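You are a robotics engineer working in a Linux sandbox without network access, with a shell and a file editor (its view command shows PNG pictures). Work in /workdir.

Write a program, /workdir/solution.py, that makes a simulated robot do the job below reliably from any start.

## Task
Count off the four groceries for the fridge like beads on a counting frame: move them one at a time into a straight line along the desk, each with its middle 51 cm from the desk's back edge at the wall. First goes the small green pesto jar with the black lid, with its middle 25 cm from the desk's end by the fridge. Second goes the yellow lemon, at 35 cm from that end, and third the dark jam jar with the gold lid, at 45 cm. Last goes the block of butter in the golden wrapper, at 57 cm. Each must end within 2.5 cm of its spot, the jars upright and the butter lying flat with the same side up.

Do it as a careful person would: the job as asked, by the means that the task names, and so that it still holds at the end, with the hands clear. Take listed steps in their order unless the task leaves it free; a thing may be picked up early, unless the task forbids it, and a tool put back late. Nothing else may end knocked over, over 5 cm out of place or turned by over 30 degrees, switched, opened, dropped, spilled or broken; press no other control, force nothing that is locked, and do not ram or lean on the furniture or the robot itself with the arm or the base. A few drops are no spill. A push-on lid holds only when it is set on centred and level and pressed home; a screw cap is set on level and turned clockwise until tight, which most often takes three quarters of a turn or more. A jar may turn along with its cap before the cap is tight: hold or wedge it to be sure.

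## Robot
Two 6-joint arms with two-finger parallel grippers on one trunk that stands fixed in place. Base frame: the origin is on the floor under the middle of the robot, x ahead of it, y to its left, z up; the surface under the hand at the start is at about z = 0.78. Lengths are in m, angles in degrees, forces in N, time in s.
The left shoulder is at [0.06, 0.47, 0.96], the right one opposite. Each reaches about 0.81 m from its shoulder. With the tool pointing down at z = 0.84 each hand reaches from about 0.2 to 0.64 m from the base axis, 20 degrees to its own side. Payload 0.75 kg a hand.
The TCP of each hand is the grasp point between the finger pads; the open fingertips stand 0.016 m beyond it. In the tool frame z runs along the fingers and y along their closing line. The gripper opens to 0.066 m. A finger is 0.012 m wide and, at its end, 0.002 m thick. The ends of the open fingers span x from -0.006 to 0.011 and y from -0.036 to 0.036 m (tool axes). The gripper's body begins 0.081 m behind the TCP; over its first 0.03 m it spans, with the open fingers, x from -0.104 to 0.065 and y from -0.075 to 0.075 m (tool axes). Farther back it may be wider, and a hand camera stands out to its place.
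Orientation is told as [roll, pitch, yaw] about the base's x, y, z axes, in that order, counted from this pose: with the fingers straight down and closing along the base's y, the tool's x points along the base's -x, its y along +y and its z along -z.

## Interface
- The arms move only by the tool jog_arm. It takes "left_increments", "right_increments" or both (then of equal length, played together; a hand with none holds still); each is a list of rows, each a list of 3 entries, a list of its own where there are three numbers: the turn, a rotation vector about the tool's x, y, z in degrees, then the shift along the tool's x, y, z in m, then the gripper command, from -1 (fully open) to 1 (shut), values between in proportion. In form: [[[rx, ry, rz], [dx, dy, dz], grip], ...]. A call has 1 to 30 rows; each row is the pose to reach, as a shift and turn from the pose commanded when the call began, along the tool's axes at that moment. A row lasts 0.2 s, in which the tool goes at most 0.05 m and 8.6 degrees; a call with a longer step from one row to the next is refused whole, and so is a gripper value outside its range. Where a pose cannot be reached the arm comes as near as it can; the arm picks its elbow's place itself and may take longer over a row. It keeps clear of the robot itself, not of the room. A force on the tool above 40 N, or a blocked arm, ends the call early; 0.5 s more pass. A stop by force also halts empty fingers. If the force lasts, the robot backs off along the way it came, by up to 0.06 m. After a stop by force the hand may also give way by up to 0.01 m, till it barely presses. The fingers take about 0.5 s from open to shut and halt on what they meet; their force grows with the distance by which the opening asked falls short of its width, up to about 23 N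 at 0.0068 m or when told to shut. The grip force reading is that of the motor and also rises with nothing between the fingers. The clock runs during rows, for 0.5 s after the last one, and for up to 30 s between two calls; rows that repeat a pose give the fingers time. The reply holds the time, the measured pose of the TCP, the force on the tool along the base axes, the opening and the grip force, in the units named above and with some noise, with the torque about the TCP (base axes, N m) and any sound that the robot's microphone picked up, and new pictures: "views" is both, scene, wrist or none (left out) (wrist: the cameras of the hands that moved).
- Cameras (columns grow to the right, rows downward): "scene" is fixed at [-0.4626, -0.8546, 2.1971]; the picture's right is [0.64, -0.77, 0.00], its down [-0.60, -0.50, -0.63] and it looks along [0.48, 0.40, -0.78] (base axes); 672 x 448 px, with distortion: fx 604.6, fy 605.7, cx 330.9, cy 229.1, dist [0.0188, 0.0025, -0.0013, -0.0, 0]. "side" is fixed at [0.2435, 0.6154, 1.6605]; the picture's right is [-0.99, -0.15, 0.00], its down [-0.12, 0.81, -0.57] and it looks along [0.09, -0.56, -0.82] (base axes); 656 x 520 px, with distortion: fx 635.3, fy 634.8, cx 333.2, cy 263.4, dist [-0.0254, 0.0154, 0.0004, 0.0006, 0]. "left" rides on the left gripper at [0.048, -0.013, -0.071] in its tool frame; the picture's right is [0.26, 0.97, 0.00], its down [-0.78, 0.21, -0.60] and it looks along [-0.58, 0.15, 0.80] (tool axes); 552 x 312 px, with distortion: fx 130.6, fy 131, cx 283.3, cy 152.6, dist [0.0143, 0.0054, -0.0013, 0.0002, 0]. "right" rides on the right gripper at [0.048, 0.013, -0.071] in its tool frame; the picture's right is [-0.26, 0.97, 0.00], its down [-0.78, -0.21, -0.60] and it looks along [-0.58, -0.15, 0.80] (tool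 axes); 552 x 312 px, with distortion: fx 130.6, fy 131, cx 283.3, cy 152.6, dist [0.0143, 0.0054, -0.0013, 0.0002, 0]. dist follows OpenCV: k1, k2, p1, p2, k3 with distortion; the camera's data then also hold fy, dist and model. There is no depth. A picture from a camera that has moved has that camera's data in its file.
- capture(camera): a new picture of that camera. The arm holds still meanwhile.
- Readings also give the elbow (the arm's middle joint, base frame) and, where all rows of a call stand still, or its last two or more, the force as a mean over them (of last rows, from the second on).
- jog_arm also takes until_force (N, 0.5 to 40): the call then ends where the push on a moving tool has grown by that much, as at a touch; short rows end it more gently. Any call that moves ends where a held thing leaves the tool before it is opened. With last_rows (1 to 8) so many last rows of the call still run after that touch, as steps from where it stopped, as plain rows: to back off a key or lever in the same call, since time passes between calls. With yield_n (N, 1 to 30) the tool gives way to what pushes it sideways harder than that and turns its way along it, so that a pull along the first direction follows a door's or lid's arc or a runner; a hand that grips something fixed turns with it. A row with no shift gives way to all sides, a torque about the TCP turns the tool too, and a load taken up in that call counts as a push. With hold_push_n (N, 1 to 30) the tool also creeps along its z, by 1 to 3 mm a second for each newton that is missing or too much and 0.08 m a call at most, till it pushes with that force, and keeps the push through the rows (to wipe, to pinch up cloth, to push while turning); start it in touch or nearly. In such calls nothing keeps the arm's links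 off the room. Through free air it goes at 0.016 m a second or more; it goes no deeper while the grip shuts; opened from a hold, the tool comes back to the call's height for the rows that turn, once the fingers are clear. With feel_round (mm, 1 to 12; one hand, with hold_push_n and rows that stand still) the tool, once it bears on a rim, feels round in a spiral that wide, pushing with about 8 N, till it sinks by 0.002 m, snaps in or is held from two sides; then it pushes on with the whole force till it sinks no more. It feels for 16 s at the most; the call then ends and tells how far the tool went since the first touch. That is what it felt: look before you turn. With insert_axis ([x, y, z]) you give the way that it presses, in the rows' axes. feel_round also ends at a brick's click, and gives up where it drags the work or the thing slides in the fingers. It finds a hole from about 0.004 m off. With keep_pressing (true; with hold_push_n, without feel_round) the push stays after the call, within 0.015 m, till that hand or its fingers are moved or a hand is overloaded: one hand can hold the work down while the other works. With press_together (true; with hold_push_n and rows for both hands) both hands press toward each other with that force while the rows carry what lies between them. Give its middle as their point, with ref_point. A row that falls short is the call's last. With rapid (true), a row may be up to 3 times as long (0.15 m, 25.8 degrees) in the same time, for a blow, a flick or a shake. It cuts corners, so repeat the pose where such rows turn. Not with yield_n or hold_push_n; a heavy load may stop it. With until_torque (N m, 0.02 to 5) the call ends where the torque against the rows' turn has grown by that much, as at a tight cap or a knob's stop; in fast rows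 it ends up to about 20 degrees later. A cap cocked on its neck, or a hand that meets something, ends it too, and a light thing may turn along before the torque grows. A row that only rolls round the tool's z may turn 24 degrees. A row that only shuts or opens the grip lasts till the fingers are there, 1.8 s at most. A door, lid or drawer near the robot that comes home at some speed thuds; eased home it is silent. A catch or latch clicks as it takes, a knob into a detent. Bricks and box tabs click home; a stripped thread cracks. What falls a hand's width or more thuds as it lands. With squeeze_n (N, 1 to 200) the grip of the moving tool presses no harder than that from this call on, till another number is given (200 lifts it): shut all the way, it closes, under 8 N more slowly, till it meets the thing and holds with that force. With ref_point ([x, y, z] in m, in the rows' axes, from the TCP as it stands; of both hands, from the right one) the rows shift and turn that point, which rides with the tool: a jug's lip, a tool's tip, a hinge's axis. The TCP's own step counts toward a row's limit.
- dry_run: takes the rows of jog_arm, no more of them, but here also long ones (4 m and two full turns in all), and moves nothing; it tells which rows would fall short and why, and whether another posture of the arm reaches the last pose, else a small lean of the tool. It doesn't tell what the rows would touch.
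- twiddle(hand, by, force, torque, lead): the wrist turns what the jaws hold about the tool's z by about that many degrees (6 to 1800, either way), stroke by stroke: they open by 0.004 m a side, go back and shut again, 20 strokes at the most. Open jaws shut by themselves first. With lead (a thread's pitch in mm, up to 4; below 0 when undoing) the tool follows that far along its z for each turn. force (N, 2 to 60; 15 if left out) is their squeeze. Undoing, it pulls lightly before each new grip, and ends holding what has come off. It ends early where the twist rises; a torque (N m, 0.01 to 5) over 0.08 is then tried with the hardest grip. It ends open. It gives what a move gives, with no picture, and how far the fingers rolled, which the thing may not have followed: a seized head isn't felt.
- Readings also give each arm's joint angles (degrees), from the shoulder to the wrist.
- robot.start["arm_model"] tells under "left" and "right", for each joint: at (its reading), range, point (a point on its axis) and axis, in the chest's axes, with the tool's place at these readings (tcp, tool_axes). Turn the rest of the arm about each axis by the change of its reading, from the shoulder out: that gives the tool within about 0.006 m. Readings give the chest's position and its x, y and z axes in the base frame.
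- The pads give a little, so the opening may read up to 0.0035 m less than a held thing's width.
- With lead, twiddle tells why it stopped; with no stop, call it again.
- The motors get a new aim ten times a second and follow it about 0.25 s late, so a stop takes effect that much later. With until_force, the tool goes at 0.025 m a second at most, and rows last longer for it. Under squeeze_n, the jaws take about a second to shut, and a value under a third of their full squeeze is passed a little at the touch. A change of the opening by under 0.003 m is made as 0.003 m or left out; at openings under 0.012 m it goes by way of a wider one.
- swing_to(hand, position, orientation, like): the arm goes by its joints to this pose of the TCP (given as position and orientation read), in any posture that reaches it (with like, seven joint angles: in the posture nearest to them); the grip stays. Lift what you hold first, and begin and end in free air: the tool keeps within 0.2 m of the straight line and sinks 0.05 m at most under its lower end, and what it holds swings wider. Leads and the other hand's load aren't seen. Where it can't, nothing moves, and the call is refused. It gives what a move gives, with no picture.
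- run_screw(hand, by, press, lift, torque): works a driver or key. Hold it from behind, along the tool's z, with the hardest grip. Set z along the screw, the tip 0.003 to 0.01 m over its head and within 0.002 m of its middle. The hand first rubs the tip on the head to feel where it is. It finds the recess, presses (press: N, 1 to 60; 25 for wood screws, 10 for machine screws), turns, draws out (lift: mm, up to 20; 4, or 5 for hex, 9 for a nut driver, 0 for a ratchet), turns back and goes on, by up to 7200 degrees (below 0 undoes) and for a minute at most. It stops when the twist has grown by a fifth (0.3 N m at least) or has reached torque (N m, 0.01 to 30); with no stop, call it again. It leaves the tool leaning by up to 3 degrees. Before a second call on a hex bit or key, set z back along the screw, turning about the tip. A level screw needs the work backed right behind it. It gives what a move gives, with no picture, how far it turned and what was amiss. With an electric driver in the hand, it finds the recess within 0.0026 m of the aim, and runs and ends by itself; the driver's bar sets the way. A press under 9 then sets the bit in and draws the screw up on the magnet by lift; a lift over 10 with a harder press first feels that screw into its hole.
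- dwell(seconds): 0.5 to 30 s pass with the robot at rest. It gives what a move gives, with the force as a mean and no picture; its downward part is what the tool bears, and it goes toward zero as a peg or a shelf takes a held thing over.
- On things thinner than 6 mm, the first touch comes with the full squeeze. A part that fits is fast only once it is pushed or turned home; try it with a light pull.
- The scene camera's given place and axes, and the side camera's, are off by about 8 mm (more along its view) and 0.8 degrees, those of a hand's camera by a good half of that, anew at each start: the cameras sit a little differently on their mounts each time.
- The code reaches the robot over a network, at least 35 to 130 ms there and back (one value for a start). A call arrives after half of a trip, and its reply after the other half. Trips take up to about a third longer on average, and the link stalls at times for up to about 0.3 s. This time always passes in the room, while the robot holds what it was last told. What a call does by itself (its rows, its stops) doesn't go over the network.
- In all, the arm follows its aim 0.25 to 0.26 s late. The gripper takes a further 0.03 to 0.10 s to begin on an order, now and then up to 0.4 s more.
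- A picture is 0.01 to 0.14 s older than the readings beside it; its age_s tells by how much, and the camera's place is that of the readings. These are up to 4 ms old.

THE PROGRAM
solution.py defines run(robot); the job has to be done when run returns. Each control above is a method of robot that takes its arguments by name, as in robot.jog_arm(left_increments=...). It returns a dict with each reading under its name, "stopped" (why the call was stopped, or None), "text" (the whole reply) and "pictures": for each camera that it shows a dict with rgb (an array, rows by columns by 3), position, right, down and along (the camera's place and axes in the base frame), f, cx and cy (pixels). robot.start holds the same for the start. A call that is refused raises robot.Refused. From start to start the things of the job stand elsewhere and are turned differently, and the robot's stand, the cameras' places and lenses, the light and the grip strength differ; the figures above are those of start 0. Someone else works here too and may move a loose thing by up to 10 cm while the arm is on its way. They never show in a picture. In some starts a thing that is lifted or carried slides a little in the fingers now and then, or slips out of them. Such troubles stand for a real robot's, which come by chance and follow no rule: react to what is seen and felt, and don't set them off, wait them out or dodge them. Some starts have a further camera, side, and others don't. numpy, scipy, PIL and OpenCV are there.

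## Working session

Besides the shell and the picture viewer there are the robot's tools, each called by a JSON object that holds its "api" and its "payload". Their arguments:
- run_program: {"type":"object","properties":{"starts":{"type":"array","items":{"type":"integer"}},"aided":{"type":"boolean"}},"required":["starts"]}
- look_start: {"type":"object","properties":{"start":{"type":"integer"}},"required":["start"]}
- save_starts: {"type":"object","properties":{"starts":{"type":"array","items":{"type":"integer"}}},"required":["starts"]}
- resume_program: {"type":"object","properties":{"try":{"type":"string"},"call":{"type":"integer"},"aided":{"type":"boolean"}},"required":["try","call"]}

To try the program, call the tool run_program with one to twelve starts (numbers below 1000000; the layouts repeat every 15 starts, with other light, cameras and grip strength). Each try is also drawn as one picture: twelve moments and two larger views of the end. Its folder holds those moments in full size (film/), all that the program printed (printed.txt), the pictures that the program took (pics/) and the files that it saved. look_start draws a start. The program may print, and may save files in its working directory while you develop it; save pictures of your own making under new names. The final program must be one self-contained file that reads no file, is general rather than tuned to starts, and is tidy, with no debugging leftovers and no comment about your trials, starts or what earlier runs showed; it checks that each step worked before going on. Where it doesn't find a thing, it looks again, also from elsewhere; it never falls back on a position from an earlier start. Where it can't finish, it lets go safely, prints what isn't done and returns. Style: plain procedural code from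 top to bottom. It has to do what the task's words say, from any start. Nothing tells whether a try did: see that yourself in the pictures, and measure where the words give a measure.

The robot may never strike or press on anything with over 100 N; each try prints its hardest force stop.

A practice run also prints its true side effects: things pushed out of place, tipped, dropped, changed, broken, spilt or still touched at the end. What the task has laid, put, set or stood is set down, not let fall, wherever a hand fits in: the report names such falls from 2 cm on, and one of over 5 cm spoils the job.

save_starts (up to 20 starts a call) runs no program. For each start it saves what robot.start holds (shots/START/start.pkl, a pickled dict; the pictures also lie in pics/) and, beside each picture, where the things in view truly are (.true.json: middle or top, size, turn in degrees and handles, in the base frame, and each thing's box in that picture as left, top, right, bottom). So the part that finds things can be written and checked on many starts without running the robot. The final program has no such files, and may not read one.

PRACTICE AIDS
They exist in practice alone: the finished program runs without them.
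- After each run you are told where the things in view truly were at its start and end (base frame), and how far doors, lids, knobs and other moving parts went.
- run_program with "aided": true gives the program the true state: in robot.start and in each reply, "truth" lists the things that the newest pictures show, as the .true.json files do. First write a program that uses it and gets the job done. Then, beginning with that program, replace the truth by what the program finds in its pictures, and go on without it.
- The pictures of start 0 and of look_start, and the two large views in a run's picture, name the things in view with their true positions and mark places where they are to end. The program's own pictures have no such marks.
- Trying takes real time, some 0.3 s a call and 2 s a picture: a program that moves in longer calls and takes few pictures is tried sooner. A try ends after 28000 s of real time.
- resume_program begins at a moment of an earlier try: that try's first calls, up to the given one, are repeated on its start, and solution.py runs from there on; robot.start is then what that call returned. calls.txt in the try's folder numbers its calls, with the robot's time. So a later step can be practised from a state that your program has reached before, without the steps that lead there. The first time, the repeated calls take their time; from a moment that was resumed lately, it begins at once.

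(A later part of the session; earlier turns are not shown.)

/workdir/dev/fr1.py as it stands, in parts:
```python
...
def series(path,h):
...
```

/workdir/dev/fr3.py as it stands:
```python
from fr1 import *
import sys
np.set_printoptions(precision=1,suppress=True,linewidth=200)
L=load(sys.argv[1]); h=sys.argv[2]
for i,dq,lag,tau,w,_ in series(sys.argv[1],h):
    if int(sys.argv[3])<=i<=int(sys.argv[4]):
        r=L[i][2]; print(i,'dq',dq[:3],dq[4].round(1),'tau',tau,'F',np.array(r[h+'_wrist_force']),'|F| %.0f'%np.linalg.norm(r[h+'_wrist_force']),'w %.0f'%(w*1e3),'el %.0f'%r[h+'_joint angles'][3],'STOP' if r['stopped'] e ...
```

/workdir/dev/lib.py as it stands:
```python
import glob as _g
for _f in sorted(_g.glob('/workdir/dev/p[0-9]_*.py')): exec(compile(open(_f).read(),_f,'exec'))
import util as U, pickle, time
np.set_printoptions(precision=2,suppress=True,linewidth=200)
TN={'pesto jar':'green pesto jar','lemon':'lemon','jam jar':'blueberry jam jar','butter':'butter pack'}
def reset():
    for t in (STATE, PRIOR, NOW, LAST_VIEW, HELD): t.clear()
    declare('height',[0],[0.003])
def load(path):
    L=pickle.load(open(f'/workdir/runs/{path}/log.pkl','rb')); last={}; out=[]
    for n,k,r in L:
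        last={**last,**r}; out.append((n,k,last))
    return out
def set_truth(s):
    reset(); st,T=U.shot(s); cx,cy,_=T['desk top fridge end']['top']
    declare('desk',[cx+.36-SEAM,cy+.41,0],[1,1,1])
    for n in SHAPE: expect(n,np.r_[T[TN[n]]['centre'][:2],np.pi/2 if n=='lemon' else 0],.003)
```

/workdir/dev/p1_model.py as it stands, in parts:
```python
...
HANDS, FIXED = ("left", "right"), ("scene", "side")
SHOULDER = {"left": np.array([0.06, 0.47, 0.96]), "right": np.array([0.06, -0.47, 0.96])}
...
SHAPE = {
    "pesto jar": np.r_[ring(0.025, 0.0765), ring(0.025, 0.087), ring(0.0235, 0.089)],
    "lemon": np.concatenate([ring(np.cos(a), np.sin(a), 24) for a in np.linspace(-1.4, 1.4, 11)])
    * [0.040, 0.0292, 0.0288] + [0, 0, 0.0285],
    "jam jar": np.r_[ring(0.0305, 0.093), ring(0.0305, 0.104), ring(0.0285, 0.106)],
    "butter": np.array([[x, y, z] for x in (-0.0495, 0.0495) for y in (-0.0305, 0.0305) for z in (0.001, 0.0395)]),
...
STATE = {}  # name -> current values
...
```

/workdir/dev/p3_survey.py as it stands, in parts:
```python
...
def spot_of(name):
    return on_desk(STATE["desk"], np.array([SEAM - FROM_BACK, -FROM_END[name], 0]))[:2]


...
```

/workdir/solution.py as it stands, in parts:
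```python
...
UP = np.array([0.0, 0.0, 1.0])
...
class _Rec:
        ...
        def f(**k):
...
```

```bash
cd /workdir/dev; for r in 008_start1 008_start4; do grep -A0 "PLAN jam" ../runs/$r/printed.txt; n=$(grep -B1 "== take.*jam" ../runs/$r/printed.txt | head -1 | sed 's/.*\[\([0-9]*\)\] t.*/\1/'); h=right; python fr3.py $r $h $((n-3)) $((n+17)); done;  grep -B1 "== take.*pesto" ../runs/008_start0/printed.txt | head -1 | cut -c1-20
```

```text
PLAN jam jar ('right', array([ 30.,   0., -20.]), array([388.1, -26. ]), 15)
166 dq [0.  0.2 0. ] -0.4 tau [ 0.3  0.3 -2.8  0.2 -2.3 -0. ] F [-9.1 -5.5  2.9] |F| 11 w 66 el 89 
167 dq [0.2 0.4 0. ] -0.3 tau [ 0.1  0.3 -2.2 -0.  -1.8 -0.1] F [-7.  -4.   2.5] |F| 8 w 66 el 89 
168 dq [ 0.   0.4 -0.1] -0.3 tau [-0.1 -0.5 -3.9  0.  -2.8 -0.1] F [-11.2  -5.8   1.8] |F| 13 w 66 el 88 
169 dq [ 0.1  0.1 -0.1] 0.0 tau [ 0.2  0.1 -3.9  0.  -2.6 -0. ] F [-13.1  -7.3   2.1] |F| 15 w 59 el 88 
170 dq [0. 0. 0.] 0.1 tau [ 0.3 -0.6 -1.1  0.2 -0.9  0.1] F [-1.5 -1.6  0.1] |F| 2 w 59 el 88 
171 dq [0. 0. 0.] 0.0 tau [-0.5 -2.9 -1.3  0.   0.   0. ] F [ 1.   1.7 -5.9] |F| 6 w 59 el 88 
172 dq [0. 0. 0.] 0.0 tau [ 0.5 -3.4  0.2  0.1  0.9 -0. ] F [ 8.8  3.6 -7. ] |F| 12 w 59 el 88 
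173 dq [0. 0. 0.] 0.0 tau [-0.2 -5.4 -1.1  0.1  1.2  0. ] F [  7.3   4.4 -12.2] |F| 15 w 59 el 88 
174 dq [ 0.  -0.9  0. ] 0.0 tau [ 0.2 -3.6  2.3  0.   2.4  0. ] F [16.   7.9 -8.2] |F| 20 w 59 el 88 
175 dq [ 0.  -0.9 -0.6] 2.3 tau [-0.5 -7.4 -4.5 -0.  -0.4 -0. ] F [  0.2   1.3 -15.1] |F| 15 w 59 el 88 
176 dq [-0.1 -0.9 -1. ] 1.4 tau [-0.3 -7.4 -4.4 -0.1 -0.3 -0.1] F [  0.9   1.2 -15.1] |F| 15 w 59 el 87 
177 dq [ 2.2  0.  -1.5] 0.8 tau [ 0.  -6.1 -5.5  0.1 -1.5 -0. ] F [ -5.2  -3.  -11.8] |F| 13 w 59 el 85 
178 dq [ 2.8 -0.1 -0.1] 0.0 tau [ 0.1 -4.1 -6.2  0.1 -3.2 -0. ] F [-10.4  -7.   -6.1] |F| 14 w 59 el 85 
179 dq [ 2.3  1.  -1. ] -0.4 tau [-0.1 -4.1 -7.5  0.2 -3.6 -0. ] F [-15.5 -10.5  -7. ] |F| 20 w 59 el 84 
180 dq [1.8 0.  0.6] -0.3 tau [-0.6 -0.4 -0.5 -0.1 -0.3  0. ] F [-1.2  0.4 -0.4] |F| 1 w 59 el 85 
181 dq [1.5 0.  0.8] 0.0 tau [-0.1 -0.9 -0.2  0.   0.1  0. ] F [ 1.   0.9 -1.9] |F| 2 w 59 el 86 
182 dq [ 1.9 -0.1  0.8] -0.5 tau [ 0.4 -0.4  2.  -0.   1.2 -0. ] F [ 7.6  5.3 -0.8] |F| 9 w 59 el 86 
183 dq [ 2.3  0.  -0.8] 0.2 tau [ 0.4 -4.8 -6.8  0.2 -2.8 -0. ] F [-10.3 -10.3  -8.6] |F| 17 w 59 el 86 
184 dq [ 2.5  0.9 -2.3] 0.3 tau [-0.1 -3.9 -7.4 -0.1 -3.6 -0. ] F [-13.9 -13.2  -6.6] |F| 20 w 59 el 83 
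185 dq [ 2.1  2.1 -2.9] 1.7 tau [ 0.3 -3.7 -7.2  0.2 -3.7  0.1] F [-13.1 -14.6  -6. ] |F| 21 w 59 el 80 
186 dq [ 2.5  1.2 -1.9] 0.3 tau [ 0.4 -3.8 -7.3  0.  -3.9 -0.1] F [-12.6 -15.4  -5.6] |F| 21 w 59 el 78 
PLAN jam jar ('right', array([30.,  0.,  0.]), array([ 392.3, -123.6]), 15)
159 dq [0.  0.2 0.2] -0.4 tau [-0.2  2.5  2.4 -0.   0.3  0. ] F [2.6 2.3 5.9] |F| 7 w 66 el 89 
160 dq [0.  0.2 0.2] -0.5 tau [0.3 2.9 2.6 0.2 0.3 0. ] F [3.4 1.4 6.7] |F| 8 w 66 el 90 
161 dq [0.1 0.1 0.7] -0.7 tau [0.3 2.4 2.  0.2 0.2 0.1] F [2.6 0.8 5.6] |F| 6 w 66 el 90 
162 dq [0.1 0.  0. ] -0.1 tau [-0.4  2.   0.1  0.2 -0.8  0. ] F [-3.7 -1.4  5.1] |F| 6 w 60 el 90 
163 dq [0. 0. 0.] 0.1 tau [-0.   2.   3.4  0.2  1.2 -0. ] F [7.  4.9 4. ] |F| 9 w 60 el 90 
164 dq [0. 0. 0.] 0.0 tau [-0.6  1.4  5.2 -0.   2.8  0. ] F [12.8 10.3  1.4] |F| 16 w 60 el 90 
165 dq [ 0.  -0.1  0.1] -0.1 tau [-0.1 -0.3  5.   0.1  3.4 -0. ] F [16.  11.2 -3. ] |F| 20 w 60 el 90 
166 dq [0.1 0.  0. ] 0.0 tau [-0.1 -2.8  4.   0.1  3.9  0. ] F [16.8 11.7 -9.2] |F| 22 w 60 el 90 
167 dq [ 0.  -0.8  0. ] 0.0 tau [-0.3 -2.8  3.9  0.1  3.8  0. ] F [16.5 12.  -8.8] |F| 22 w 60 el 90 
168 dq [-0.1 -0.4 -0.9] 2.7 tau [-0.1 -6.8 -4.4 -0.   0.1  0. ] F [ -1.1  -0.6 -15.6] |F| 16 w 60 el 89 
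169 dq [-0.1 -0.4 -1.9] 2.1 tau [ 0.1 -6.8 -4.7  0.1 -0.2  0. ] F [ -1.8  -1.6 -15.4] |F| 16 w 60 el 88 
170 dq [ 2.8  0.1 -1.1] 0.7 tau [ 0.2 -6.6 -4.4 -0.  -0.   0. ] F [ -0.9  -1.4 -15.1] |F| 15 w 60 el 86 
171 dq [ 2.8  0.  -1.5] 0.7 tau [ 0.8 -5.3 -6.   0.2 -1.8 -0. ] F [ -7.   -8.1 -11.3] |F| 16 w 60 el 85 
172 dq [ 1.8  0.1 -0.1] 0.1 tau [ 0.6 -1.6 -1.3  0.1 -0.4 -0.1] F [ 0.4 -1.2 -2.8] |F| 3 w 60 el 85 
173 dq [ 2.8  1.3 -1.1] 0.6 tau [ 0.5 -4.4 -8.2 -0.  -3.9 -0. ] F [-14.5 -15.5  -8.2] |F| 23 w 60 el 84 
174 dq [ 1.7  0.8 -0.6] 0.1 tau [ 0.1 -4.3 -8.1 -0.2 -3.8 -0.1] F [-14.6 -15.3  -8. ] |F| 23 w 60 el 83 
175 dq [ 0.9  1.4 -2.4] 0.8 tau [ 0.3 -3.8 -7.5 -0.  -3.7 -0. ] F [-13.5 -15.2  -6.8] |F| 21 w 60 el 81 
176 dq [ 0.1  0.4 -0.6] 0.7 tau [ 0.1 -4.3 -7.9 -0.  -3.8 -0. ] F [-14.1 -15.4  -7.9] |F| 22 w 60 el 80 
177 dq [0.  0.3 0.1] -1.1 tau [0.2 1.2 1.7 0.1 0.6 0. ] F [3.4 3.1 2.7] |F| 5 w 60 el 80 
178 dq [0.1 0.4 1. ] -0.9 tau [0.2 0.8 1.5 0.1 0.5 0.1] F [3.4 2.8 1.9] |F| 5 w 60 el 81 
179 dq [0.  0.5 0.8] -1.3 tau [-0.1  1.   1.5  0.1  0.5  0. ] F [2.6 3.  2.3] |F| 5 w 60 el 82 
  [34] t37 l n5 cmd 
```

```bash
cd /workdir/dev; cat > ly.py <<'E'
from lib import *
for s in range(15):
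    set_truth(s)
    print(s,' '.join('%s (%.2f,%.2f) L%.2f R%.2f |'%(n[:3],*STATE[n][:2],*[np.linalg.norm(STATE[n][:2]-SHOULDER[h][:2]) for h in HANDS]) for n in SHAPE),'jam spot R%.2f'%np.linalg.norm(spot_of('jam jar')-SHOULDER['right'][:2]))
E
python ly.py; for s in 15 30; do python - <<E
from lib import *
set_truth($s); print([STATE[n][:2] for n in SHAPE])
E
done; cat exp3.py | head -50
```

```text
0 pes (0.30,0.05) L0.49 R0.57 | lem (0.29,-0.09) L0.60 R0.45 | jam (0.59,-0.06) L0.76 R0.67 | but (0.29,-0.40) L0.90 R0.24 | jam spot R0.51
1 pes (0.30,0.07) L0.47 R0.59 | lem (0.22,-0.15) L0.64 R0.36 | jam (0.52,-0.22) L0.83 R0.52 | but (0.33,-0.26) L0.78 R0.34 | jam spot R0.55
2 pes (0.37,-0.12) L0.67 R0.46 | lem (0.23,-0.16) L0.65 R0.36 | jam (0.50,-0.24) L0.83 R0.50 | but (0.27,-0.32) L0.81 R0.26 | jam spot R0.47
3 pes (0.28,0.02) L0.50 R0.53 | lem (0.41,-0.15) L0.71 R0.47 | jam (0.54,-0.14) L0.77 R0.59 | but (0.42,-0.29) L0.84 R0.40 | jam spot R0.51
4 pes (0.30,-0.08) L0.60 R0.46 | lem (0.22,-0.15) L0.64 R0.36 | jam (0.44,-0.22) L0.79 R0.46 | but (0.27,-0.42) L0.91 R0.21 | jam spot R0.47
5 pes (0.32,0.03) L0.51 R0.56 | lem (0.36,-0.17) L0.70 R0.43 | jam (0.46,-0.09) L0.69 R0.55 | but (0.38,-0.32) L0.85 R0.35 | jam spot R0.58
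6 pes (0.27,0.04) L0.48 R0.55 | lem (0.24,-0.12) L0.62 R0.39 | jam (0.48,-0.18) L0.78 R0.51 | but (0.27,-0.35) L0.85 R0.24 | jam spot R0.55
7 pes (0.32,0.06) L0.49 R0.59 | lem (0.35,-0.17) L0.70 R0.42 | jam (0.45,-0.27) L0.84 R0.44 | but (0.32,-0.35) L0.86 R0.29 | jam spot R0.47
8 pes (0.32,0.06) L0.49 R0.59 | lem (0.33,-0.05) L0.59 R0.50 | jam (0.62,-0.16) L0.84 R0.64 | but (0.39,-0.34) L0.88 R0.35 | jam spot R0.51
9 pes (0.33,-0.02) L0.56 R0.52 | lem (0.33,-0.13) L0.66 R0.43 | jam (0.48,-0.09) L0.70 R0.57 | but (0.30,-0.29) L0.80 R0.30 | jam spot R0.51
10 pes (0.42,-0.07) L0.65 R0.53 | lem (0.43,-0.22) L0.78 R0.45 | jam (0.61,-0.21) L0.87 R0.60 | but (0.38,-0.31) L0.84 R0.35 | jam spot R0.54
11 pes (0.46,-0.08) L0.68 R0.56 | lem (0.46,-0.21) L0.79 R0.48 | jam (0.60,-0.28) L0.92 R0.57 | but (0.41,-0.37) L0.92 R0.37 | jam spot R0.51
12 pes (0.37,0.16) L0.44 R0.71 | lem (0.31,-0.03) L0.55 R0.51 | jam (0.43,-0.11) L0.69 R0.51 | but (0.35,-0.29) L0.82 R0.34 | jam spot R0.58
13 pes (0.43,0.01) L0.59 R0.61 | lem (0.36,-0.12) L0.66 R0.46 | jam (0.62,-0.12) L0.82 R0.66 | but (0.28,-0.20) L0.71 R0.35 | jam spot R0.58
14 pes (0.29,0.06) L0.47 R0.58 | lem (0.28,-0.06) L0.57 R0.47 | jam (0.48,-0.16) L0.76 R0.52 | but (0.25,-0.32) L0.81 R0.24 | jam spot R0.55
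[array([0.3 , 0.05]), array([ 0.29, -0.09]), array([ 0.59, -0.06]), array([ 0.29, -0.4 ])]
[array([0.3 , 0.05]), array([ 0.29, -0.09]), array([ 0.59, -0.06]), array([ 0.29, -0.4 ])]
import numpy as np
from scipy.spatial.transform import Rotation as Rot
R0=np.diag([-1.,1,-1])
def pose(r,h): return np.array(r[h+'_position']), Rot.from_euler('xyz',r[h+'_orientation'],degrees=True).as_matrix()@R0
def run(robot):
    h='right'; p0,Ra=pose(robot.start,h)
    for yaw in (90,75):
      for lean in (0,10,20,30):
        for x in (.219,.232,.245,.26):
            R=Rot.from_euler('ZYX',[yaw,0,-lean],degrees=True).as_matrix()@R0
            if R[0,2]>0: R=Rot.from_euler('ZYX',[yaw,0,lean],degrees=True).as_matrix()@R0
            c=np.array([x,-.15,.8085]); w=Rot.from_matrix(Ra.T@R).as_rotvec(degrees=True)
            rows=[[list(w),list(Ra.T@(c-d*R[:,2]-p0)),-1] for d in (.1,.05,.03,.02,.008)]
            r=robot.dry_run(right_increments=rows)
            print(yaw,lean,x,{k:v for k,v in r.items() if k!='text'} if (lean==0 and x<.22) else '',r['text'][:400])
```

```bash
cd /workdir; sed -n '160,163p' runs/008_start0/calls.txt | cut -c1-200; cat > dev/exp4.py <<'E'
import numpy as np
from scipy.spatial.transform import Rotation as Rot
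np.set_printoptions(precision=1,suppress=True,linewidth=200)
R0=np.diag([-1.,1,-1]); h='right'
def pose(r): return np.array(r[h+'_position']), Rot.from_euler('xyz',r[h+'_orientation'],degrees=True).as_matrix()@R0
def run(robot):
    r=robot.start; p0,Ra=pose(r); S=np.array([.06,-.47,0]); inw=(S-p0)*[1,1,0]; inw/=np.linalg.norm(inw)
    for k in range(1,15):
        p,R=pose(r); t=p0+inw*.01*k+[0,0,.002]; d=(t-p)@R; w=Rot.from_matrix(R.T@Ra).as_rotvec(degrees=True)
        r=robot.jog_arm(right_increments=[[list(w),list(d),1]]*2)
        T=[t for t in r['truth'] if 'jam' in t['name']]; p1=pose(r)[0]
        print(k,'r %.0f'%(1e3*np.hypot(*(p1-S)[:2])),'z %.1f'%(p1[2]*1e3),np.array(r[h+'_wrist_force']),'w %.1f'%(r[h+'_grip_width']*1e3),np.array(T[0]['centre'])*1e3,T[0].get('tilt'),(r['stopped'] or '')[:60])
E
cp dev/exp4.py solution.py
```

```text
160 165.4 s jog_arm
161 167.2 s jog_arm
162 168.2 s jog_arm
163 169.2 s jog_arm
```

{"api": "resume_program", "payload": {"try": "008_start0", "call": 161, "aided": true}}

```text
start 0: the program ran to its end; ended at 181 s after 14 calls; force stops 0; side effects: jam/cap is still touched; picture: runs/009_start0/film.png
truly, at the start (base frame, m): green pesto jar middle [0.305, 0.05, 0.823], turned -168.0 degrees; desk top fridge end top [0.54, -0.04, 0.78], turned -90.0 degrees; lemon middle [0.286, -0.086, 0.808]; blueberry jam jar middle [0.595, -0.063, 0.831], turned -30.0 degrees; butter pack middle [0.292, -0.403, 0.8], turned 0.0 degrees; lid middle [0.305, 0.05, 0.863], turned -168.0 degrees; lid middle [0.595, -0.063, 0.879], turned -30.0 degrees; blue rag middle [0.593, -0.571, 0.804], its own corners [[0.584, -0.534, 0.783], [0.534, -0.636, 0.783], [0.665, -0.615, 0.786], [0.567, -0.462, 0.783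]], 31% lying open
truly, at the end (base frame, m): green pesto jar middle [0.39, 0.119, 0.823], turned -151.0 degrees; desk top fridge end top [0.54, -0.04, 0.78], turned -90.0 degrees; lemon middle [0.391, 0.023, 0.808]; blueberry jam jar middle [0.499, -0.135, 0.839], turned -26.0 degrees; butter pack middle [0.292, -0.403, 0.8], turned 0.0 degrees; lid middle [0.48, -0.147, 0.881], turned -26.0 degrees; lid middle [0.39, 0.119, 0.863], turned -151.0 degrees; blue rag middle [0.593, -0.571, 0.804], its own corners [[0.584, -0.534, 0.783], [0.534, -0.636, 0.783], [0.665, -0.615, 0.786], [0.567, -0.462, 0.783]], 31% lying open
truly, parts that move: top desk drawer slides from 0 (shut) to 340 (open) mm: 0 at the start, 0 to 0 on the way, 0 at the end
1 r 666 z 887.8 [14.3 13.   1.6] w 59.2 [592. -65. 833.] 3 
2 r 652 z 889.4 [14.3 14.3  2.8] w 59.2 [586. -68. 836.] 11 
3 r 642 z 889.4 [11.9 13.1  3. ] w 59.2 [581. -72. 837.] 18 
4 r 633 z 889.3 [10.9 14.6  1.5] w 59.2 [576. -75. 838.] 23 
5 r 621 z 888.6 [10.3 13.4  1.2] w 59.2 [569. -78. 839.] 30 
6 r 611 z 887.2 [ 7.9 15.5  0.7] w 59.2 [564. -82. 839.] 36 
7 r 600 z 884.0 [ 8.4 14.8 -1.3] w 59.2 [563. -92. 839.] 43 
8 r 590 z 880.7 [ 9.4 13.9 -5.9] w 59.2 [558. -98. 838.] 49 
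9 r 579 z 878.4 [ 13.7  14.3 -11. ] w 59.2 [ 552. -105.  837.] 52 
10 r 571 z 885.2 [ 14.6  12.3 -13.1] w 58.8 [ 541. -112.  839.] 42 
11 r 561 z 888.4 [ 13.7  12.5 -12.9] w 58.8 [ 526. -116.  839.] 34 
12 r 552 z 889.2 [ 13.9  12.8 -12.5] w 58.8 [ 517. -121.  839.] 32 
13 r 542 z 889.7 [ 14.   12.5 -12.7] w 58.8 [ 507. -129.  839.] 28 
14 r 532 z 889.4 [ 15.   10.2 -13.7] w 58.8 [ 499. -135.  839.] 28
```

```bash
cd /workdir; cat > dev/exp5.py <<'E'
import numpy as np
from scipy.spatial.transform import Rotation as Rot
np.set_printoptions(precision=1,suppress=True,linewidth=200)
R0=np.diag([-1.,1,-1]); h='right'; S=np.array([.06,-.47,.96]); UP=np.array([0,0,1.])
def pose(r): return np.array(r[h+'_position']), Rot.from_euler('xyz',r[h+'_orientation'],degrees=True).as_matrix()@R0
def turn(v): return Rot.from_rotvec(v).as_matrix()
def run(robot):
    r=robot.start; p0,Ra=pose(r)
    def go(tag,t,A):
        nonlocal r
        p,R=pose(r); d=(t-p)@R; w=Rot.from_matrix(R.T@A).as_rotvec(degrees=True); n=1+int(np.linalg.norm(w)/6)
        r=robot.jog_arm(right_increments=[[list(w*min(1,(i+1)/n)),list(d*min(1,(i+1)/n)),1] for i in range(n+1)])
        T=[t for t in r['truth'] if 'jam' in t['name']]; p1,R1=pose(r); wr=(p1-.2*R1[:,2]-S)*[1,1,0]
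        print(tag,'r %.0f in %.0f'%(1e3*np.hypot(*(p1-S)[:2]),1e3*(p1-S)@wr/np.linalg.norm(wr)),'z %.1f'%(p1[2]*1e3),np.array(r[h+'_wrist_force']),np.array(r[h+'_joint angles'])[[1,3,4,5]],'w %.1f'%(r[h+'_grip_width']*1e3),np.array(T[0]['centre'])*1e3,T[0].get('tilt'),(r['stopped'] or '')[:60])
    def shoulder(deg):
        p,R=pose(r); ax=np.cross(p-.2*R[:,2]-S,UP); sw=turn(np.radians(deg)*ax/np.linalg.norm(ax)); go('sh',S+sw@(p-S),sw@R)
    def wrist_at(z):
        p,R=pose(r); w=p-.2*R[:,2]; e=np.array(r[h+'_elbow']); f=w-e; out=f*[1,1,0]; out/=np.linalg.norm(out)
        return e+out*np.sqrt(f@f-(z-e[2])**2)+UP*(z-e[2])
    for k in range(4): shoulder(.8)
    z0=(p0-.2*Ra[:,2])[2]
    for k in range(7):
        p,R=pose(r); z=(p-.2*R[:,2])[2]
        if z>z0+.02: break
        go('el',wrist_at(min(z+.008,z0+.025))+.2*Ra[:,2],Ra)
    b0=np.arctan2(*(p0-S)[1::-1])
    for k in range(1,10):
        A=turn(UP*np.radians(10*k))@Ra; w=wrist_at(z0+.025); 
        for _ in range(4):
            b=np.arctan2(*(w+.2*A[:,2]-S)[1::-1]); w=S+turn(UP*(b0-b))@(w-S)
        go('yaw%d'%k,w+.2*A[:,2],A)
        if k>=3: shoulder(1.0); shoulder(-1.0)
E
cp dev/exp5.py solution.py
```

```text
(no output)
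```

{"api": "resume_program", "payload": {"try": "008_start0", "call": 161, "aided": true}}

```text
start 0: the program ran to its end; ended at 198 s after 30 calls; force stops 0; side effects: jam/cap is still touched; picture: runs/010_start0/film.png
truly, at the start (base frame, m): green pesto jar middle [0.305, 0.05, 0.823], turned -168.0 degrees; desk top fridge end top [0.54, -0.04, 0.78], turned -90.0 degrees; lemon middle [0.286, -0.086, 0.808]; blueberry jam jar middle [0.595, -0.063, 0.831], turned -30.0 degrees; butter pack middle [0.292, -0.403, 0.8], turned 0.0 degrees; lid middle [0.305, 0.05, 0.863], turned -168.0 degrees; lid middle [0.595, -0.063, 0.879], turned -30.0 degrees; blue rag middle [0.593, -0.571, 0.804], its own corners [[0.584, -0.534, 0.783], [0.534, -0.636, 0.783], [0.665, -0.615, 0.786], [0.567, -0.462, 0.783]], 31% lying open
truly, at the end (base frame, m): green pesto jar middle [0.39, 0.119, 0.823], turned -151.0 degrees; desk top fridge end top [0.54, -0.04, 0.78], turned -90.0 degrees; lemon middle [0.391, 0.023, 0.808]; blueberry jam jar middle [0.471, -0.164, 0.852], turned 61.0 degrees; butter pack middle [0.292, -0.403, 0.8], turned 0.0 degrees; lid middle [0.473, -0.162, 0.9], turned 61.0 degrees; wide desk drawer middle [0.402, -0.026, 0.67], slid to 0.0 (shut 0.0, open 0.34); lid middle [0.39, 0.119, 0.863], turned -151.0 degrees; blue rag middle [0.593, -0.571, 0.804], its own corners [[0.584, -0.534, 0.783], [0.534, -0.636, 0.783], [0.665, -0.615, 0.786], [0.567, -0.462, 0.783]], 31% lying open
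truly, parts that move: wide desk drawer slides from 0 (shut) to 340 (open) mm: 0 at the start, 0 to 0 on the way, 0 at the end
.6 -20.2  17.5] w 59.5 [596. -63. 832.] 0 
el r 672 in 672 z 891.4 [ -3.7  -3.8 -12.6] [ 42.6  70.7 -17.6  18.9] w 59.5 [595. -62. 836.] 0 
el r 676 in 676 z 900.8 [ -2.2  -4.  -12.6] [ 42.5  69.2 -17.6  19.8] w 59.5 [600. -60. 845.] 1 
el r 679 in 679 z 907.2 [ -3.1  -3.2 -12.4] [ 42.5  67.9 -15.6  21. ] w 59.5 [601. -57. 852.] 0 
yaw1 r 681 in 681 z 913.9 [  2.1   2.2 -10.5] [42.4 66.6 11.3 22. ] w 59.5 [600. -55. 856.] 1 
yaw2 r 677 in 676 z 915.5 [13.9 10.6 -9.9] [42.4 66.5 32.7 26. ] w 59.5 [598. -60. 857.] 1 
yaw3 r 664 in 659 z 912.0 [  6.2   4.5 -10.1] [42.4 66.9 44.5 34.2] w 59.5 [585. -69. 852.] 2 
sh r 664 in 659 z 912.4 [ 28.3  15.4 -10.9] [42.4 67.  45.3 34.2] w 59.5 [585. -69. 852.] 2 
sh r 663 in 659 z 912.2 [ 9.7  4.2 -9.2] [42.4 67.  44.6 34.1] w 59.5 [586. -70. 852.] 2 
yaw4 r 648 in 640 z 911.5 [13.8  7.5 -9.9] [42.4 67.4 51.4 42.2] w 59.5 [572. -79. 850.] 2 
sh r 647 in 639 z 911.2 [ 23.6  11.7 -12.1] [42.3 67.4 51.2 42.5] w 59.5 [572. -80. 850.] 2 
sh r 647 in 638 z 911.7 [  0.   -0.4 -10.7] [42.3 67.4 51.3 42.6] w 59.5 [572. -80. 851.] 2 
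yaw5 r 627 in 614 z 911.9 [  1.7   1.4 -10.7] [42.3 67.3 53.5 51.6] w 59.5 [556. -95. 850.] 3 
sh r 627 in 614 z 912.4 [ 19.1   7.8 -11.9] [42.2 67.3 53.5 51.7] w 59.5 [555. -95. 851.] 3 
sh r 627 in 614 z 913.0 [ 8.6  3.2 -8.5] [42.2 67.3 53.7 51.7] w 59.5 [556. -94. 851.] 2 
yaw6 r 604 in 588 z 913.1 [19.7  9.2 -9. ] [42.2 67.3 54.  60.2] w 59.5 [ 538. -109.  851.] 3 
sh r 604 in 587 z 913.2 [ 15.8   8.4 -13. ] [42.2 67.3 54.  60.5] w 59.5 [ 537. -110.  851.] 3 
sh r 604 in 587 z 913.4 [19.5  8.6 -7.9] [42.1 67.3 54.  60.5] w 59.5 [ 537. -110.  851.] 3 
yaw7 r 576 in 556 z 911.5 [  5.2   3.6 -10.2] [42.1 67.6 53.  69.3] w 59.5 [ 514. -127.  850.] 4 
sh r 575 in 555 z 913.4 [ 22.9   9.  -11.1] [42.  67.6 53.1 69.5] w 59.5 [ 515. -128.  851.] 3 
sh r 575 in 555 z 913.0 [16.2  7.7 -9. ] [41.8 67.9 53.1 69.2] w 59.5 [ 515. -128.  851.] 3 
yaw8 r 548 in 526 z 913.6 [  6.    2.5 -10.2] [41.8 67.9 51.4 77.5] w 59.5 [ 493. -145.  852.] 3 
sh r 547 in 525 z 913.9 [ 14.1   6.3 -11.6] [41.8 67.9 51.3 77.9] w 59.5 [ 492. -146.  852.] 3 
sh r 548 in 526 z 913.5 [20.2  6.4 -6.6] [41.8 67.9 51.3 77.6] w 59.5 [ 493. -146.  852.] 3 
yaw9 r 519 in 497 z 913.2 [ 8.1  3.3 -8.3] [41.7 68.1 48.8 85.2] w 59.5 [ 471. -164.  852.] 4 
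sh r 519 in 497 z 913.3 [ 14.1   5.9 -11.9] [41.7 68.1 48.6 85.2] w 59.5 [ 471. -164.  852.] 4 
sh r 519 in 497 z 912.9 [ -1.3   0.2 -10.3] [41.7 68.1 48.5 85.2] w 59.5 [ 471. -164.  852.] 4
```

```bash
cd /workdir; python - <<'E'
s=open('dev/exp5.py').read()
s=s.replace("        if k>=3: shoulder(1.0); shoulder(-1.0)\n","""        if k>=3:
            q=r[h+'_joint angles'][1]
            for n in range(1,6):
                shoulder(.8)
                if r[h+'_joint angles'][1]<q-1.0 or r[h+'_wrist_force'][2]<-18: break
            if r[h+'_joint angles'][1]<q-1.0: print('MOVES'); z0=(pose(r)[0]-.2*pose(r)[1][:,2])[2]-.025; shoulder(-1)
            else: shoulder(-.8*n)
""").replace("range(1,10)","range(1,8)").replace("        T=[t","        if tag=='el' or (tag=='sh' and r['t']<172): return\n        T=[t")
open('solution.py','w').write(s)
E
```

```text
(no output)
```

{"api": "resume_program", "payload": {"try": "008_start0", "call": 161, "aided": true}}

```text
start 0: the program ran to its end; ended at 212 s after 44 calls; force stops 1, the hardest at 40 N; side effects: jam is still touched; jam/cap is still touched; picture: runs/011_start0/film.png
truly, at the start (base frame, m): green pesto jar middle [0.305, 0.05, 0.823], turned -168.0 degrees; desk top fridge end top [0.54, -0.04, 0.78], turned -90.0 degrees; lemon middle [0.286, -0.086, 0.808]; blueberry jam jar middle [0.595, -0.063, 0.831], turned -30.0 degrees; butter pack middle [0.292, -0.403, 0.8], turned 0.0 degrees; lid middle [0.305, 0.05, 0.863], turned -168.0 degrees; lid middle [0.595, -0.063, 0.879], turned -30.0 degrees; blue rag middle [0.593, -0.571, 0.804], its own corners [[0.584, -0.534, 0.783], [0.534, -0.636, 0.783], [0.665, -0.615, 0.786], [0.567, -0.462, 0.783]], 31% lying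 open
truly, at the end (base frame, m): green pesto jar middle [0.39, 0.119, 0.823], turned -151.0 degrees; desk top fridge end top [0.54, -0.04, 0.78], turned -90.0 degrees; lemon middle [0.391, 0.023, 0.808]; blueberry jam jar middle [0.536, -0.111, 0.846], turned 40.0 degrees; butter pack middle [0.292, -0.403, 0.8], turned 0.0 degrees; lid middle [0.536, -0.111, 0.894], turned 40.0 degrees; lid middle [0.39, 0.119, 0.863], turned -151.0 degrees; wide desk drawer middle [0.402, -0.026, 0.67], slid to 0.0 (shut 0.0, open 0.34)
truly, parts that move: wide desk drawer slides from 0 (shut) to 340 (open) mm: 0 at the start, 0 to 0 on the way, 0 at the end
4] [44.4 64.4 49.2 43.5] w 59.5 [577. -76. 844.] 1 
sh r 653 in 645 z 905.0 [-1.7 -0.4 -7.1] [44.4 64.3 49.2 43.5] w 59.5 [577. -76. 844.] 1 
sh r 654 in 645 z 905.6 [16.1  7.1 -8.7] [44.4 64.3 49.3 43.2] w 59.5 [578. -76. 845.] 1 
sh r 653 in 645 z 905.7 [  9.1   6.2 -13.2] [44.3 64.3 49.1 43.3] w 59.5 [578. -77. 845.] 1 
sh r 654 in 646 z 906.3 [ 20.9  10.5 -15.5] [44.3 64.3 49.1 43.4] w 59.5 [578. -76. 845.] 1 
sh r 654 in 645 z 904.7 [-15.9  -7.7  -2.4] [44.5 64.3 49.3 43.4] w 59.2 [578. -76. 844.] 1 
yaw5 r 636 in 623 z 909.3 [-22.8 -10.1  -3.1] [44.5 63.6 52.3 52.5] w 59.2 [564. -88. 848.] 1 
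sh r 636 in 624 z 910.7 [-14.8  -6.2  -5.3] [44.5 63.3 52.3 52.7] w 59.5 [564. -88. 849.] 1 
sh r 636 in 624 z 911.0 [-0.3  0.1 -6.4] [44.5 63.3 52.3 52.7] w 59.5 [564. -88. 849.] 1 
sh r 637 in 624 z 911.2 [ 5.9  2.6 -9.7] [44.5 63.3 52.1 52.6] w 59.5 [565. -88. 849.] 0 
sh r 637 in 624 z 910.8 [ 30.1  14.5 -11.3] [44.4 63.4 52.2 52.4] w 59.5 [565. -88. 849.] 0 
sh r 637 in 625 z 913.0 [ 33.1  15.7 -12.8] [44.4 63.2 52.2 52.6] w 59.5 [566. -88. 851.] 0 
sh r 636 in 624 z 892.4 [-19.9 -10.    9.3] [46.4 63.1 52.5 52.5] w 59.2 [563. -90. 832.] 2 
yaw6 r 619 in 603 z 891.7 [-23.   -9.   -2.2] [47.7 60.5 52.  61.8] w 58.8 [ 550. -100.  832.] 0 
sh r 618 in 602 z 892.8 [-23.2  -9.4  -4.5] [47.8 60.  51.7 62.5] w 58.8 [ 550. -101.  833.] 0 
sh r 618 in 602 z 892.4 [ 1.7  0.  -5.3] [47.8 60.  51.5 62.4] w 58.8 [ 550. -102.  832.] 0 
sh r 618 in 602 z 892.5 [ -6.9  -2.4 -10.1] [47.8 60.  51.3 62.4] w 58.8 [ 551. -102.  832.] 1 
sh r 618 in 602 z 892.9 [ 18.6   8.  -10.6] [47.7 59.9 51.3 62.5] w 58.8 [ 551. -102.  832.] 1 
sh r 618 in 602 z 894.0 [ 14.2   6.2 -14.3] [47.7 60.  51.5 62.5] w 58.8 [ 551. -102.  833.] 0 
sh r 618 in 602 z 892.0 [-0.7  0.   1.5] [47.7 60.3 51.7 62.2] w 58.8 [ 551. -102.  832.] 0 
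yaw7 r 600 in 581 z 905.7 [-15.9  -6.   -4. ] [47.9 57.7 51.5 71.4] w 58.8 [ 535. -111.  845.] 1 
sh r 600 in 581 z 907.6 [-17.7  -6.1  -5.9] [47.9 57.4 51.5 71.7] w 58.8 [ 535. -111.  847.] 1 
sh r 601 in 582 z 909.5 [-12.3  -5.1  -9.2] [47.9 57.1 51.4 71.8] w 58.8 [ 537. -111.  849.] 1 
sh r 600 in 581 z 910.1 [ -2.7   0.5 -10.4] [47.8 57.  51.4 72.1] w 58.8 [ 536. -111.  849.] 1 
sh r 600 in 582 z 911.1 [  3.5   2.8 -12.7] [47.8 56.9 51.4 72.1] w 58.8 [ 536. -111.  850.] 0 
sh r 600 in 582 z 912.3 [ 11.2   5.8 -14.5] [47.8 56.8 51.4 72.3] w 58.8 [ 537. -111.  851.] 1 
sh r 600 in 581 z 906.8 [-25.1  -9.5  -3.9] [48.3 56.8 51.5 72.1] w 58.8 [ 536. -111.  846.] 1
```

```bash
cd /workdir; ls runs | tail -1; head -22 runs/011_start0/printed.txt | cut -c1-140
```

```text
011_start0
yaw1 r 681 in 681 z 913.9 [  2.1   2.2 -10.5] [42.4 66.6 11.3 22. ] w 59.5 [600. -55. 856.] 1 
yaw2 r 677 in 676 z 915.5 [13.9 10.6 -9.9] [42.4 66.5 32.7 26. ] w 59.5 [598. -60. 857.] 1 
yaw3 r 664 in 659 z 912.0 [  6.2   4.5 -10.1] [42.4 66.9 44.5 34.2] w 59.5 [585. -69. 852.] 2 
sh r 664 in 659 z 912.7 [ 20.7  11.1 -10.8] [42.4 66.9 45.1 34.3] w 59.5 [585. -69. 853.] 2 
sh r 664 in 659 z 913.0 [ 18.   10.2 -14.9] [42.3 66.9 44.9 34.3] w 59.5 [585. -69. 853.] 2 
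sh r 662 in 657 z 912.6 [-10.2  -6.   -2.9] [42.3 66.9 44.9 34.9] w 59.5 [584. -70. 853.] 2 stopped in row 2 (right hand): the force on the 
sh r 662 in 657 z 911.7 [ 9.   5.1 -3.4] [42.4 66.9 44.6 34.8] w 59.5 [584. -71. 852.] 2 
sh r 662 in 657 z 911.8 [ 4.5  2.1 -7.9] [42.3 66.9 44.6 34.8] w 59.5 [584. -71. 852.] 2 
sh r 661 in 656 z 892.7 [-4.8 -3.4  3.9] [44.1 67.  45.  34.5] w 59.5 [582. -72. 833.] 3 
yaw4 r 652 in 644 z 902.0 [-22.9 -11.1  -3. ] [44.4 64.8 49.2 43.2] w 59.5 [576. -77. 841.] 2 
sh r 653 in 645 z 904.7 [-18.6  -8.1  -4.4] [44.4 64.4 49.2 43.5] w 59.5 [577. -76. 844.] 1 
sh r 653 in 645 z 905.0 [-1.7 -0.4 -7.1] [44.4 64.3 49.2 43.5] w 59.5 [577. -76. 844.] 1 
sh r 654 in 645 z 905.6 [16.1  7.1 -8.7] [44.4 64.3 49.3 43.2] w 59.5 [578. -76. 845.] 1 
sh r 653 in 645 z 905.7 [  9.1   6.2 -13.2] [44.3 64.3 49.1 43.3] w 59.5 [578. -77. 845.] 1 
sh r 654 in 646 z 906.3 [ 20.9  10.5 -15.5] [44.3 64.3 49.1 43.4] w 59.5 [578. -76. 845.] 1 
sh r 654 in 645 z 904.7 [-15.9  -7.7  -2.4] [44.5 64.3 49.3 43.4] w 59.2 [578. -76. 844.] 1 
yaw5 r 636 in 623 z 909.3 [-22.8 -10.1  -3.1] [44.5 63.6 52.3 52.5] w 59.2 [564. -88. 848.] 1 
sh r 636 in 624 z 910.7 [-14.8  -6.2  -5.3] [44.5 63.3 52.3 52.7] w 59.5 [564. -88. 849.] 1 
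sh r 636 in 624 z 911.0 [-0.3  0.1 -6.4] [44.5 63.3 52.3 52.7] w 59.5 [564. -88. 849.] 1 
sh r 637 in 624 z 911.2 [ 5.9  2.6 -9.7] [44.5 63.3 52.1 52.6] w 59.5 [565. -88. 849.] 0 
sh r 637 in 624 z 910.8 [ 30.1  14.5 -11.3] [44.4 63.4 52.2 52.4] w 59.5 [565. -88. 849.] 0 
sh r 637 in 625 z 913.0 [ 33.1  15.7 -12.8] [44.4 63.2 52.2 52.6] w 59.5 [566. -88. 851.] 0 
```

```bash
cd /workdir/dev; cat > fr3.py <<'E'
from fr1 import *
import sys
np.set_printoptions(precision=1,suppress=True,linewidth=200)
L=load(sys.argv[1]); h=sys.argv[2]
for i,dq,lag,tau,w,_ in series(sys.argv[1],h):
    if int(sys.argv[3])<=i<=int(sys.argv[4]):
        r=L[i][2]; T=[t['centre'][2] for t in r['truth'] if 'jam' in t['name']]
        print(i,'dq',dq[1:3],dq[4].round(1),'lag',lag[[1,2,4]],'tau',tau[1:3],'F',np.array(r[h+'_wrist_force']),'M',np.array(r[h+'_ft_torque']),'w %.0f'%(w*1e3),T,'STOP' if r['stopped'] else '')
E
for r in 007_start0 006_start3 008_start1; do grep -m1 "PLAN jam" ../runs/$r/printed.txt; n=$(grep -B1 "== take.*jam" ../runs/$r/printed.txt | head -1 | sed 's/.*\[\([0-9]*\)\] t.*/\1/'); python fr3.py $r right $((n-1)) $((n+8)); done; python fr3.py 008_start0 right 160 168
```

```text
PLAN jam jar ('right', array([ 45.,   0., -40.]), array([386.3, -76.2]), 0)
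143 dq [ 0.6 -0.8] -0.2 lag [ 0.3 -0.2 -0.1] tau [-1. -5.] F [-18.5 -12.4   1. ] M [0.  0.1 0. ] w 66 [0.831] 
144 dq [ 0.2 -0.3] -0.1 lag [ 0.1  0.2 -0.2] tau [2.1 0.4] F [-3.  -2.2  4.3] M [-0.3  0.4  0.1] w 59 [0.832] 
145 dq [ 0.  -0.4] 1.7 lag [-0.9  0.   0.1] tau [-2.5 -4. ] F [-11.6  -6.8  -3. ] M [ 0.1 -0.5 -0. ] w 59 [0.832] 
146 dq [ 0.  -0.3] 0.8 lag [-1.9  0.3 -0.4] tau [-1.3  2. ] F [12.4  8.6 -2.9] M [-0.3  0.2  0.1] w 59 [0.832] 
147 dq [-0.1  0.1] -0.2 lag [-3.2  0.7 -0.9] tau [-3.4  1.7] F [17.2 10.9 -6.7] M [-0.1  0.3  0.1] w 59 [0.832] 
148 dq [0.  0.1] -0.3 lag [-4.4  1.3 -1.2] tau [-5.   3.3] F [ 28.2  18.4 -10.5] M [-0.2  0.3  0.1] w 59 [0.832] 
149 dq [0.  0.2] -0.2 lag [-5.8  1.7 -1.3] tau [1.8 3.9] F [12.7  8.9  1.8] M [-0.5  0.3  0.1] w 59 [0.832] STOP
150 dq [0. 0.] -0.1 lag [-5.7  1.6 -1.1] tau [1.6 3.3] F [11.3  6.6  1.6] M [-0.4  0.2  0.1] w 59 [0.832] 
151 dq [-0.1  0.8] -1.7 lag [-5.8  2.1 -1.3] tau [4.6 6.7] F [16.7 12.   5.5] M [-0.5  0.2  0.1] w 59 [0.832] 
152 dq [-0.3  0.7] -0.8 lag [-5.4  1.6 -0.6] tau [4.6 6.7] F [17.2 10.8  5.3] M [-0.6  0.1  0. ] w 59 [0.832] 
PLAN jam jar ('right', array([ 30.,   0., -15.]), array([391.9, -76.5]), 15)
161 dq [ 0.8 -0.4] -0.1 lag [ 0.6 -0.6 -0.3] tau [-0.9 -5.3] F [-16.6 -11.8   1.8] M [-0.3  0.3  0. ] w 66 [0.831] 
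162 dq [ 0.2 -0.4] 0.1 lag [ 0.4 -0.2 -0.5] tau [-1. -5.] F [-15.5 -11.7   1. ] M [0.1 0.2 0. ] w 60 [0.832] 
163 dq [ 0.  -3.6] 5.3 lag [-0.9 -0.7 -0.1] tau [-7.  -8.8] F [-17.8 -13.2 -10.5] M [ 0.3 -0.3  0. ] w 60 [0.849] 
164 dq [-0.1 -0.7] 0.6 lag [-2.2 -0.6 -0.4] tau [-8.1 -7.3] F [ -9.6  -8.  -13.5] M [ 0.3 -0.4  0. ] w 60 [0.853] 
165 dq [ 0.  -0.1] -0.1 lag [-3.5 -0.1 -0.7] tau [-7.6 -3.7] F [  3.5   2.  -13.1] M [ 0.   0.1 -0. ] w 60 [0.853] 
166 dq [-1.  0.] -0.1 lag [-3.6  0.1 -0.7] tau [-5.5 -0.2] F [12.3  9.6 -9.7] M [-0.3  0.3  0. ] w 60 [0.864] 
167 dq [-5.9  9.6] -4.3 lag [-3.2  0.3 -0.4] tau [-2.2  5.7] F [23.  20.8 -5.1] M [-0.3  0.3 -0.1] w 60 [0.869] 
168 dq [-4.2  7.6] -2.6 lag [-3.2  0.5 -0.5] tau [-2.4  5.2] F [19.6 19.6 -5.7] M [-0.4  0.2 -0.1] w 60 [0.866] 
169 dq [-3.9  6.4] -2.2 lag [-3.1  0.7 -0.9] tau [-2.5  4.9] F [17.4 18.5 -5.9] M [-0.3  0.3 -0. ] w 60 [0.866] 
170 dq [-0.9  1.6] -0.9 lag [-2.4 -0.4 -0.2] tau [-3.5  2.1] F [10.9 13.7 -7.3] M [-0.4  0.2 -0.1] w 60 [0.865] 
PLAN jam jar ('right', array([ 30.,   0., -20.]), array([388.1, -26. ]), 15)
168 dq [ 0.4 -0.1] -0.3 lag [ 0.4 -0.3 -0.2] tau [-0.5 -3.9] F [-11.2  -5.8   1.8] M [-0.1  0.5 -0. ] w 66 [0.831] 
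169 dq [ 0.1 -0.1] 0.0 lag [ 0.4 -0.2 -0.3] tau [ 0.1 -3.9] F [-13.1  -7.3   2.1] M [ 0.2 -0.1 -0. ] w 59 [0.832] 
170 dq [0. 0.] 0.1 lag [-0.4 -0.1 -0.3] tau [-0.6 -1.1] F [-1.5 -1.6  0.1] M [-0.3  0.4  0.1] w 59 [0.832] 
171 dq [0. 0.] 0.0 lag [-1.3 -0.1 -0.3] tau [-2.9 -1.3] F [ 1.   1.7 -5.9] M [-0.1 -0.1 -0. ] w 59 [0.832] 
172 dq [0. 0.] 0.0 lag [-2.1 -0.  -0.4] tau [-3.4  0.2] F [ 8.8  3.6 -7. ] M [-0.2  0.5  0. ] w 59 [0.832] 
173 dq [0. 0.] 0.0 lag [-3.   0.2 -0.5] tau [-5.4 -1.1] F [  7.3   4.4 -12.2] M [ 0.1 -0.3 -0. ] w 59 [0.832] 
174 dq [-0.9  0. ] 0.0 lag [-2.9  0.2 -0.5] tau [-3.6  2.3] F [16.   7.9 -8.2] M [-0.2  0.4  0.1] w 59 [0.84] 
175 dq [-0.9 -0.6] 2.3 lag [-2.9 -0.2 -0.3] tau [-7.4 -4.5] F [  0.2   1.3 -15.1] M [ 0.2 -0.3 -0.1] w 59 [0.849] 
176 dq [-0.9 -1. ] 1.4 lag [-2.8 -0.4 -0.1] tau [-7.4 -4.4] F [  0.9   1.2 -15.1] M [ 0.3 -0.3 -0. ] w 59 [0.861] 
177 dq [ 0.  -1.5] 0.8 lag [-2.  -0.3 -0.3] tau [-6.1 -5.5] F [ -5.2  -3.  -11.8] M [ 0.3 -0.3 -0. ] w 59 [0.87] 
160 dq [ 0.5 -1. ] 0.6 lag [ 0.2  0.2 -0.5] tau [ 0.9 -2.9] F [-12.5 -12.    2.7] M [ 0.3 -0.1  0.1] w 66 [0.831] 
161 dq [0.1 0. ] -0.2 lag [ 0.2  0.2 -0.4] tau [ 1.2 -1.8] F [-9.9 -8.5  2.7] M [ 0.2 -0.2  0.1] w 59 [0.832] 
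162 dq [0. 0.] 0.1 lag [-0.6  0.1 -0.3] tau [-0.5 -0.2] F [ 0.8 -0.9 -1.2] M [ 0.3 -0.1  0.1] w 59 [0.832] 
163 dq [ 0.  -0.1] 0.1 lag [-1.4  0.2 -0.5] tau [-1.7  0.7] F [ 7.   5.1 -3.4] M [ 0.   0.1 -0.1] w 60 [0.832] 
164 dq [0.  0.1] -0.1 lag [-2.3  0.3 -0.5] tau [-4.7 -1.3] F [ 5.5  5.7 -7.8] M [-0.1 -0.1 -0. ] w 60 [0.832] 
165 dq [0. 0.] 0.2 lag [-3.1  0.5 -0.7] tau [-5.2 -0.3] F [11.4  8.9 -9.3] M [ 0.   0.1 -0.1] w 60 [0.832] 
166 dq [-0.1  0. ] 0.2 lag [-4.   0.8 -1.1] tau [-8.  -1.2] F [ 14.6  10.4 -14.4] M [ 0.3 -0.2  0.1] w 60 [0.832] 
167 dq [0. 0.] -0.1 lag [-4.9  0.9 -1. ] tau [-9.8 -1.5] F [ 17.2  14.7 -17. ] M [-0.1 -0.   0. ] w 60 [0.832] 
168 dq [0.  0.2] -0.1 lag [-5.9  1.1 -1.1] tau [-0.1  1.3] F [ 5.4  4.8 -0.4] M [-0.3  0.2 -0.1] w 60 [0.832] STOP
```

```bash
cd /workdir; python - <<'E'
s=open('dev/exp5.py').read()
s=s[:s.index("    for k in range(4): shoulder")]+"""    def both(ds,de):
        p,R=pose(r); ax=np.cross(p-.2*R[:,2]-S,UP); ax/=np.linalg.norm(ax); e=np.array(r[h+'_elbow'])
        a=turn(np.radians(de)*ax); b=turn(np.radians(ds)*ax); go('both',S+b@(e+a@(p-e)-S),b@a@R)
    both(1.0,1.0)
    for k in range(13):
        both(.6,.3)
        if r['stopped'] or r[h+'_joint angles'][1]<40: break
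"""
open('solution.py','w').write(s)
E
```

```text
(no output)
```

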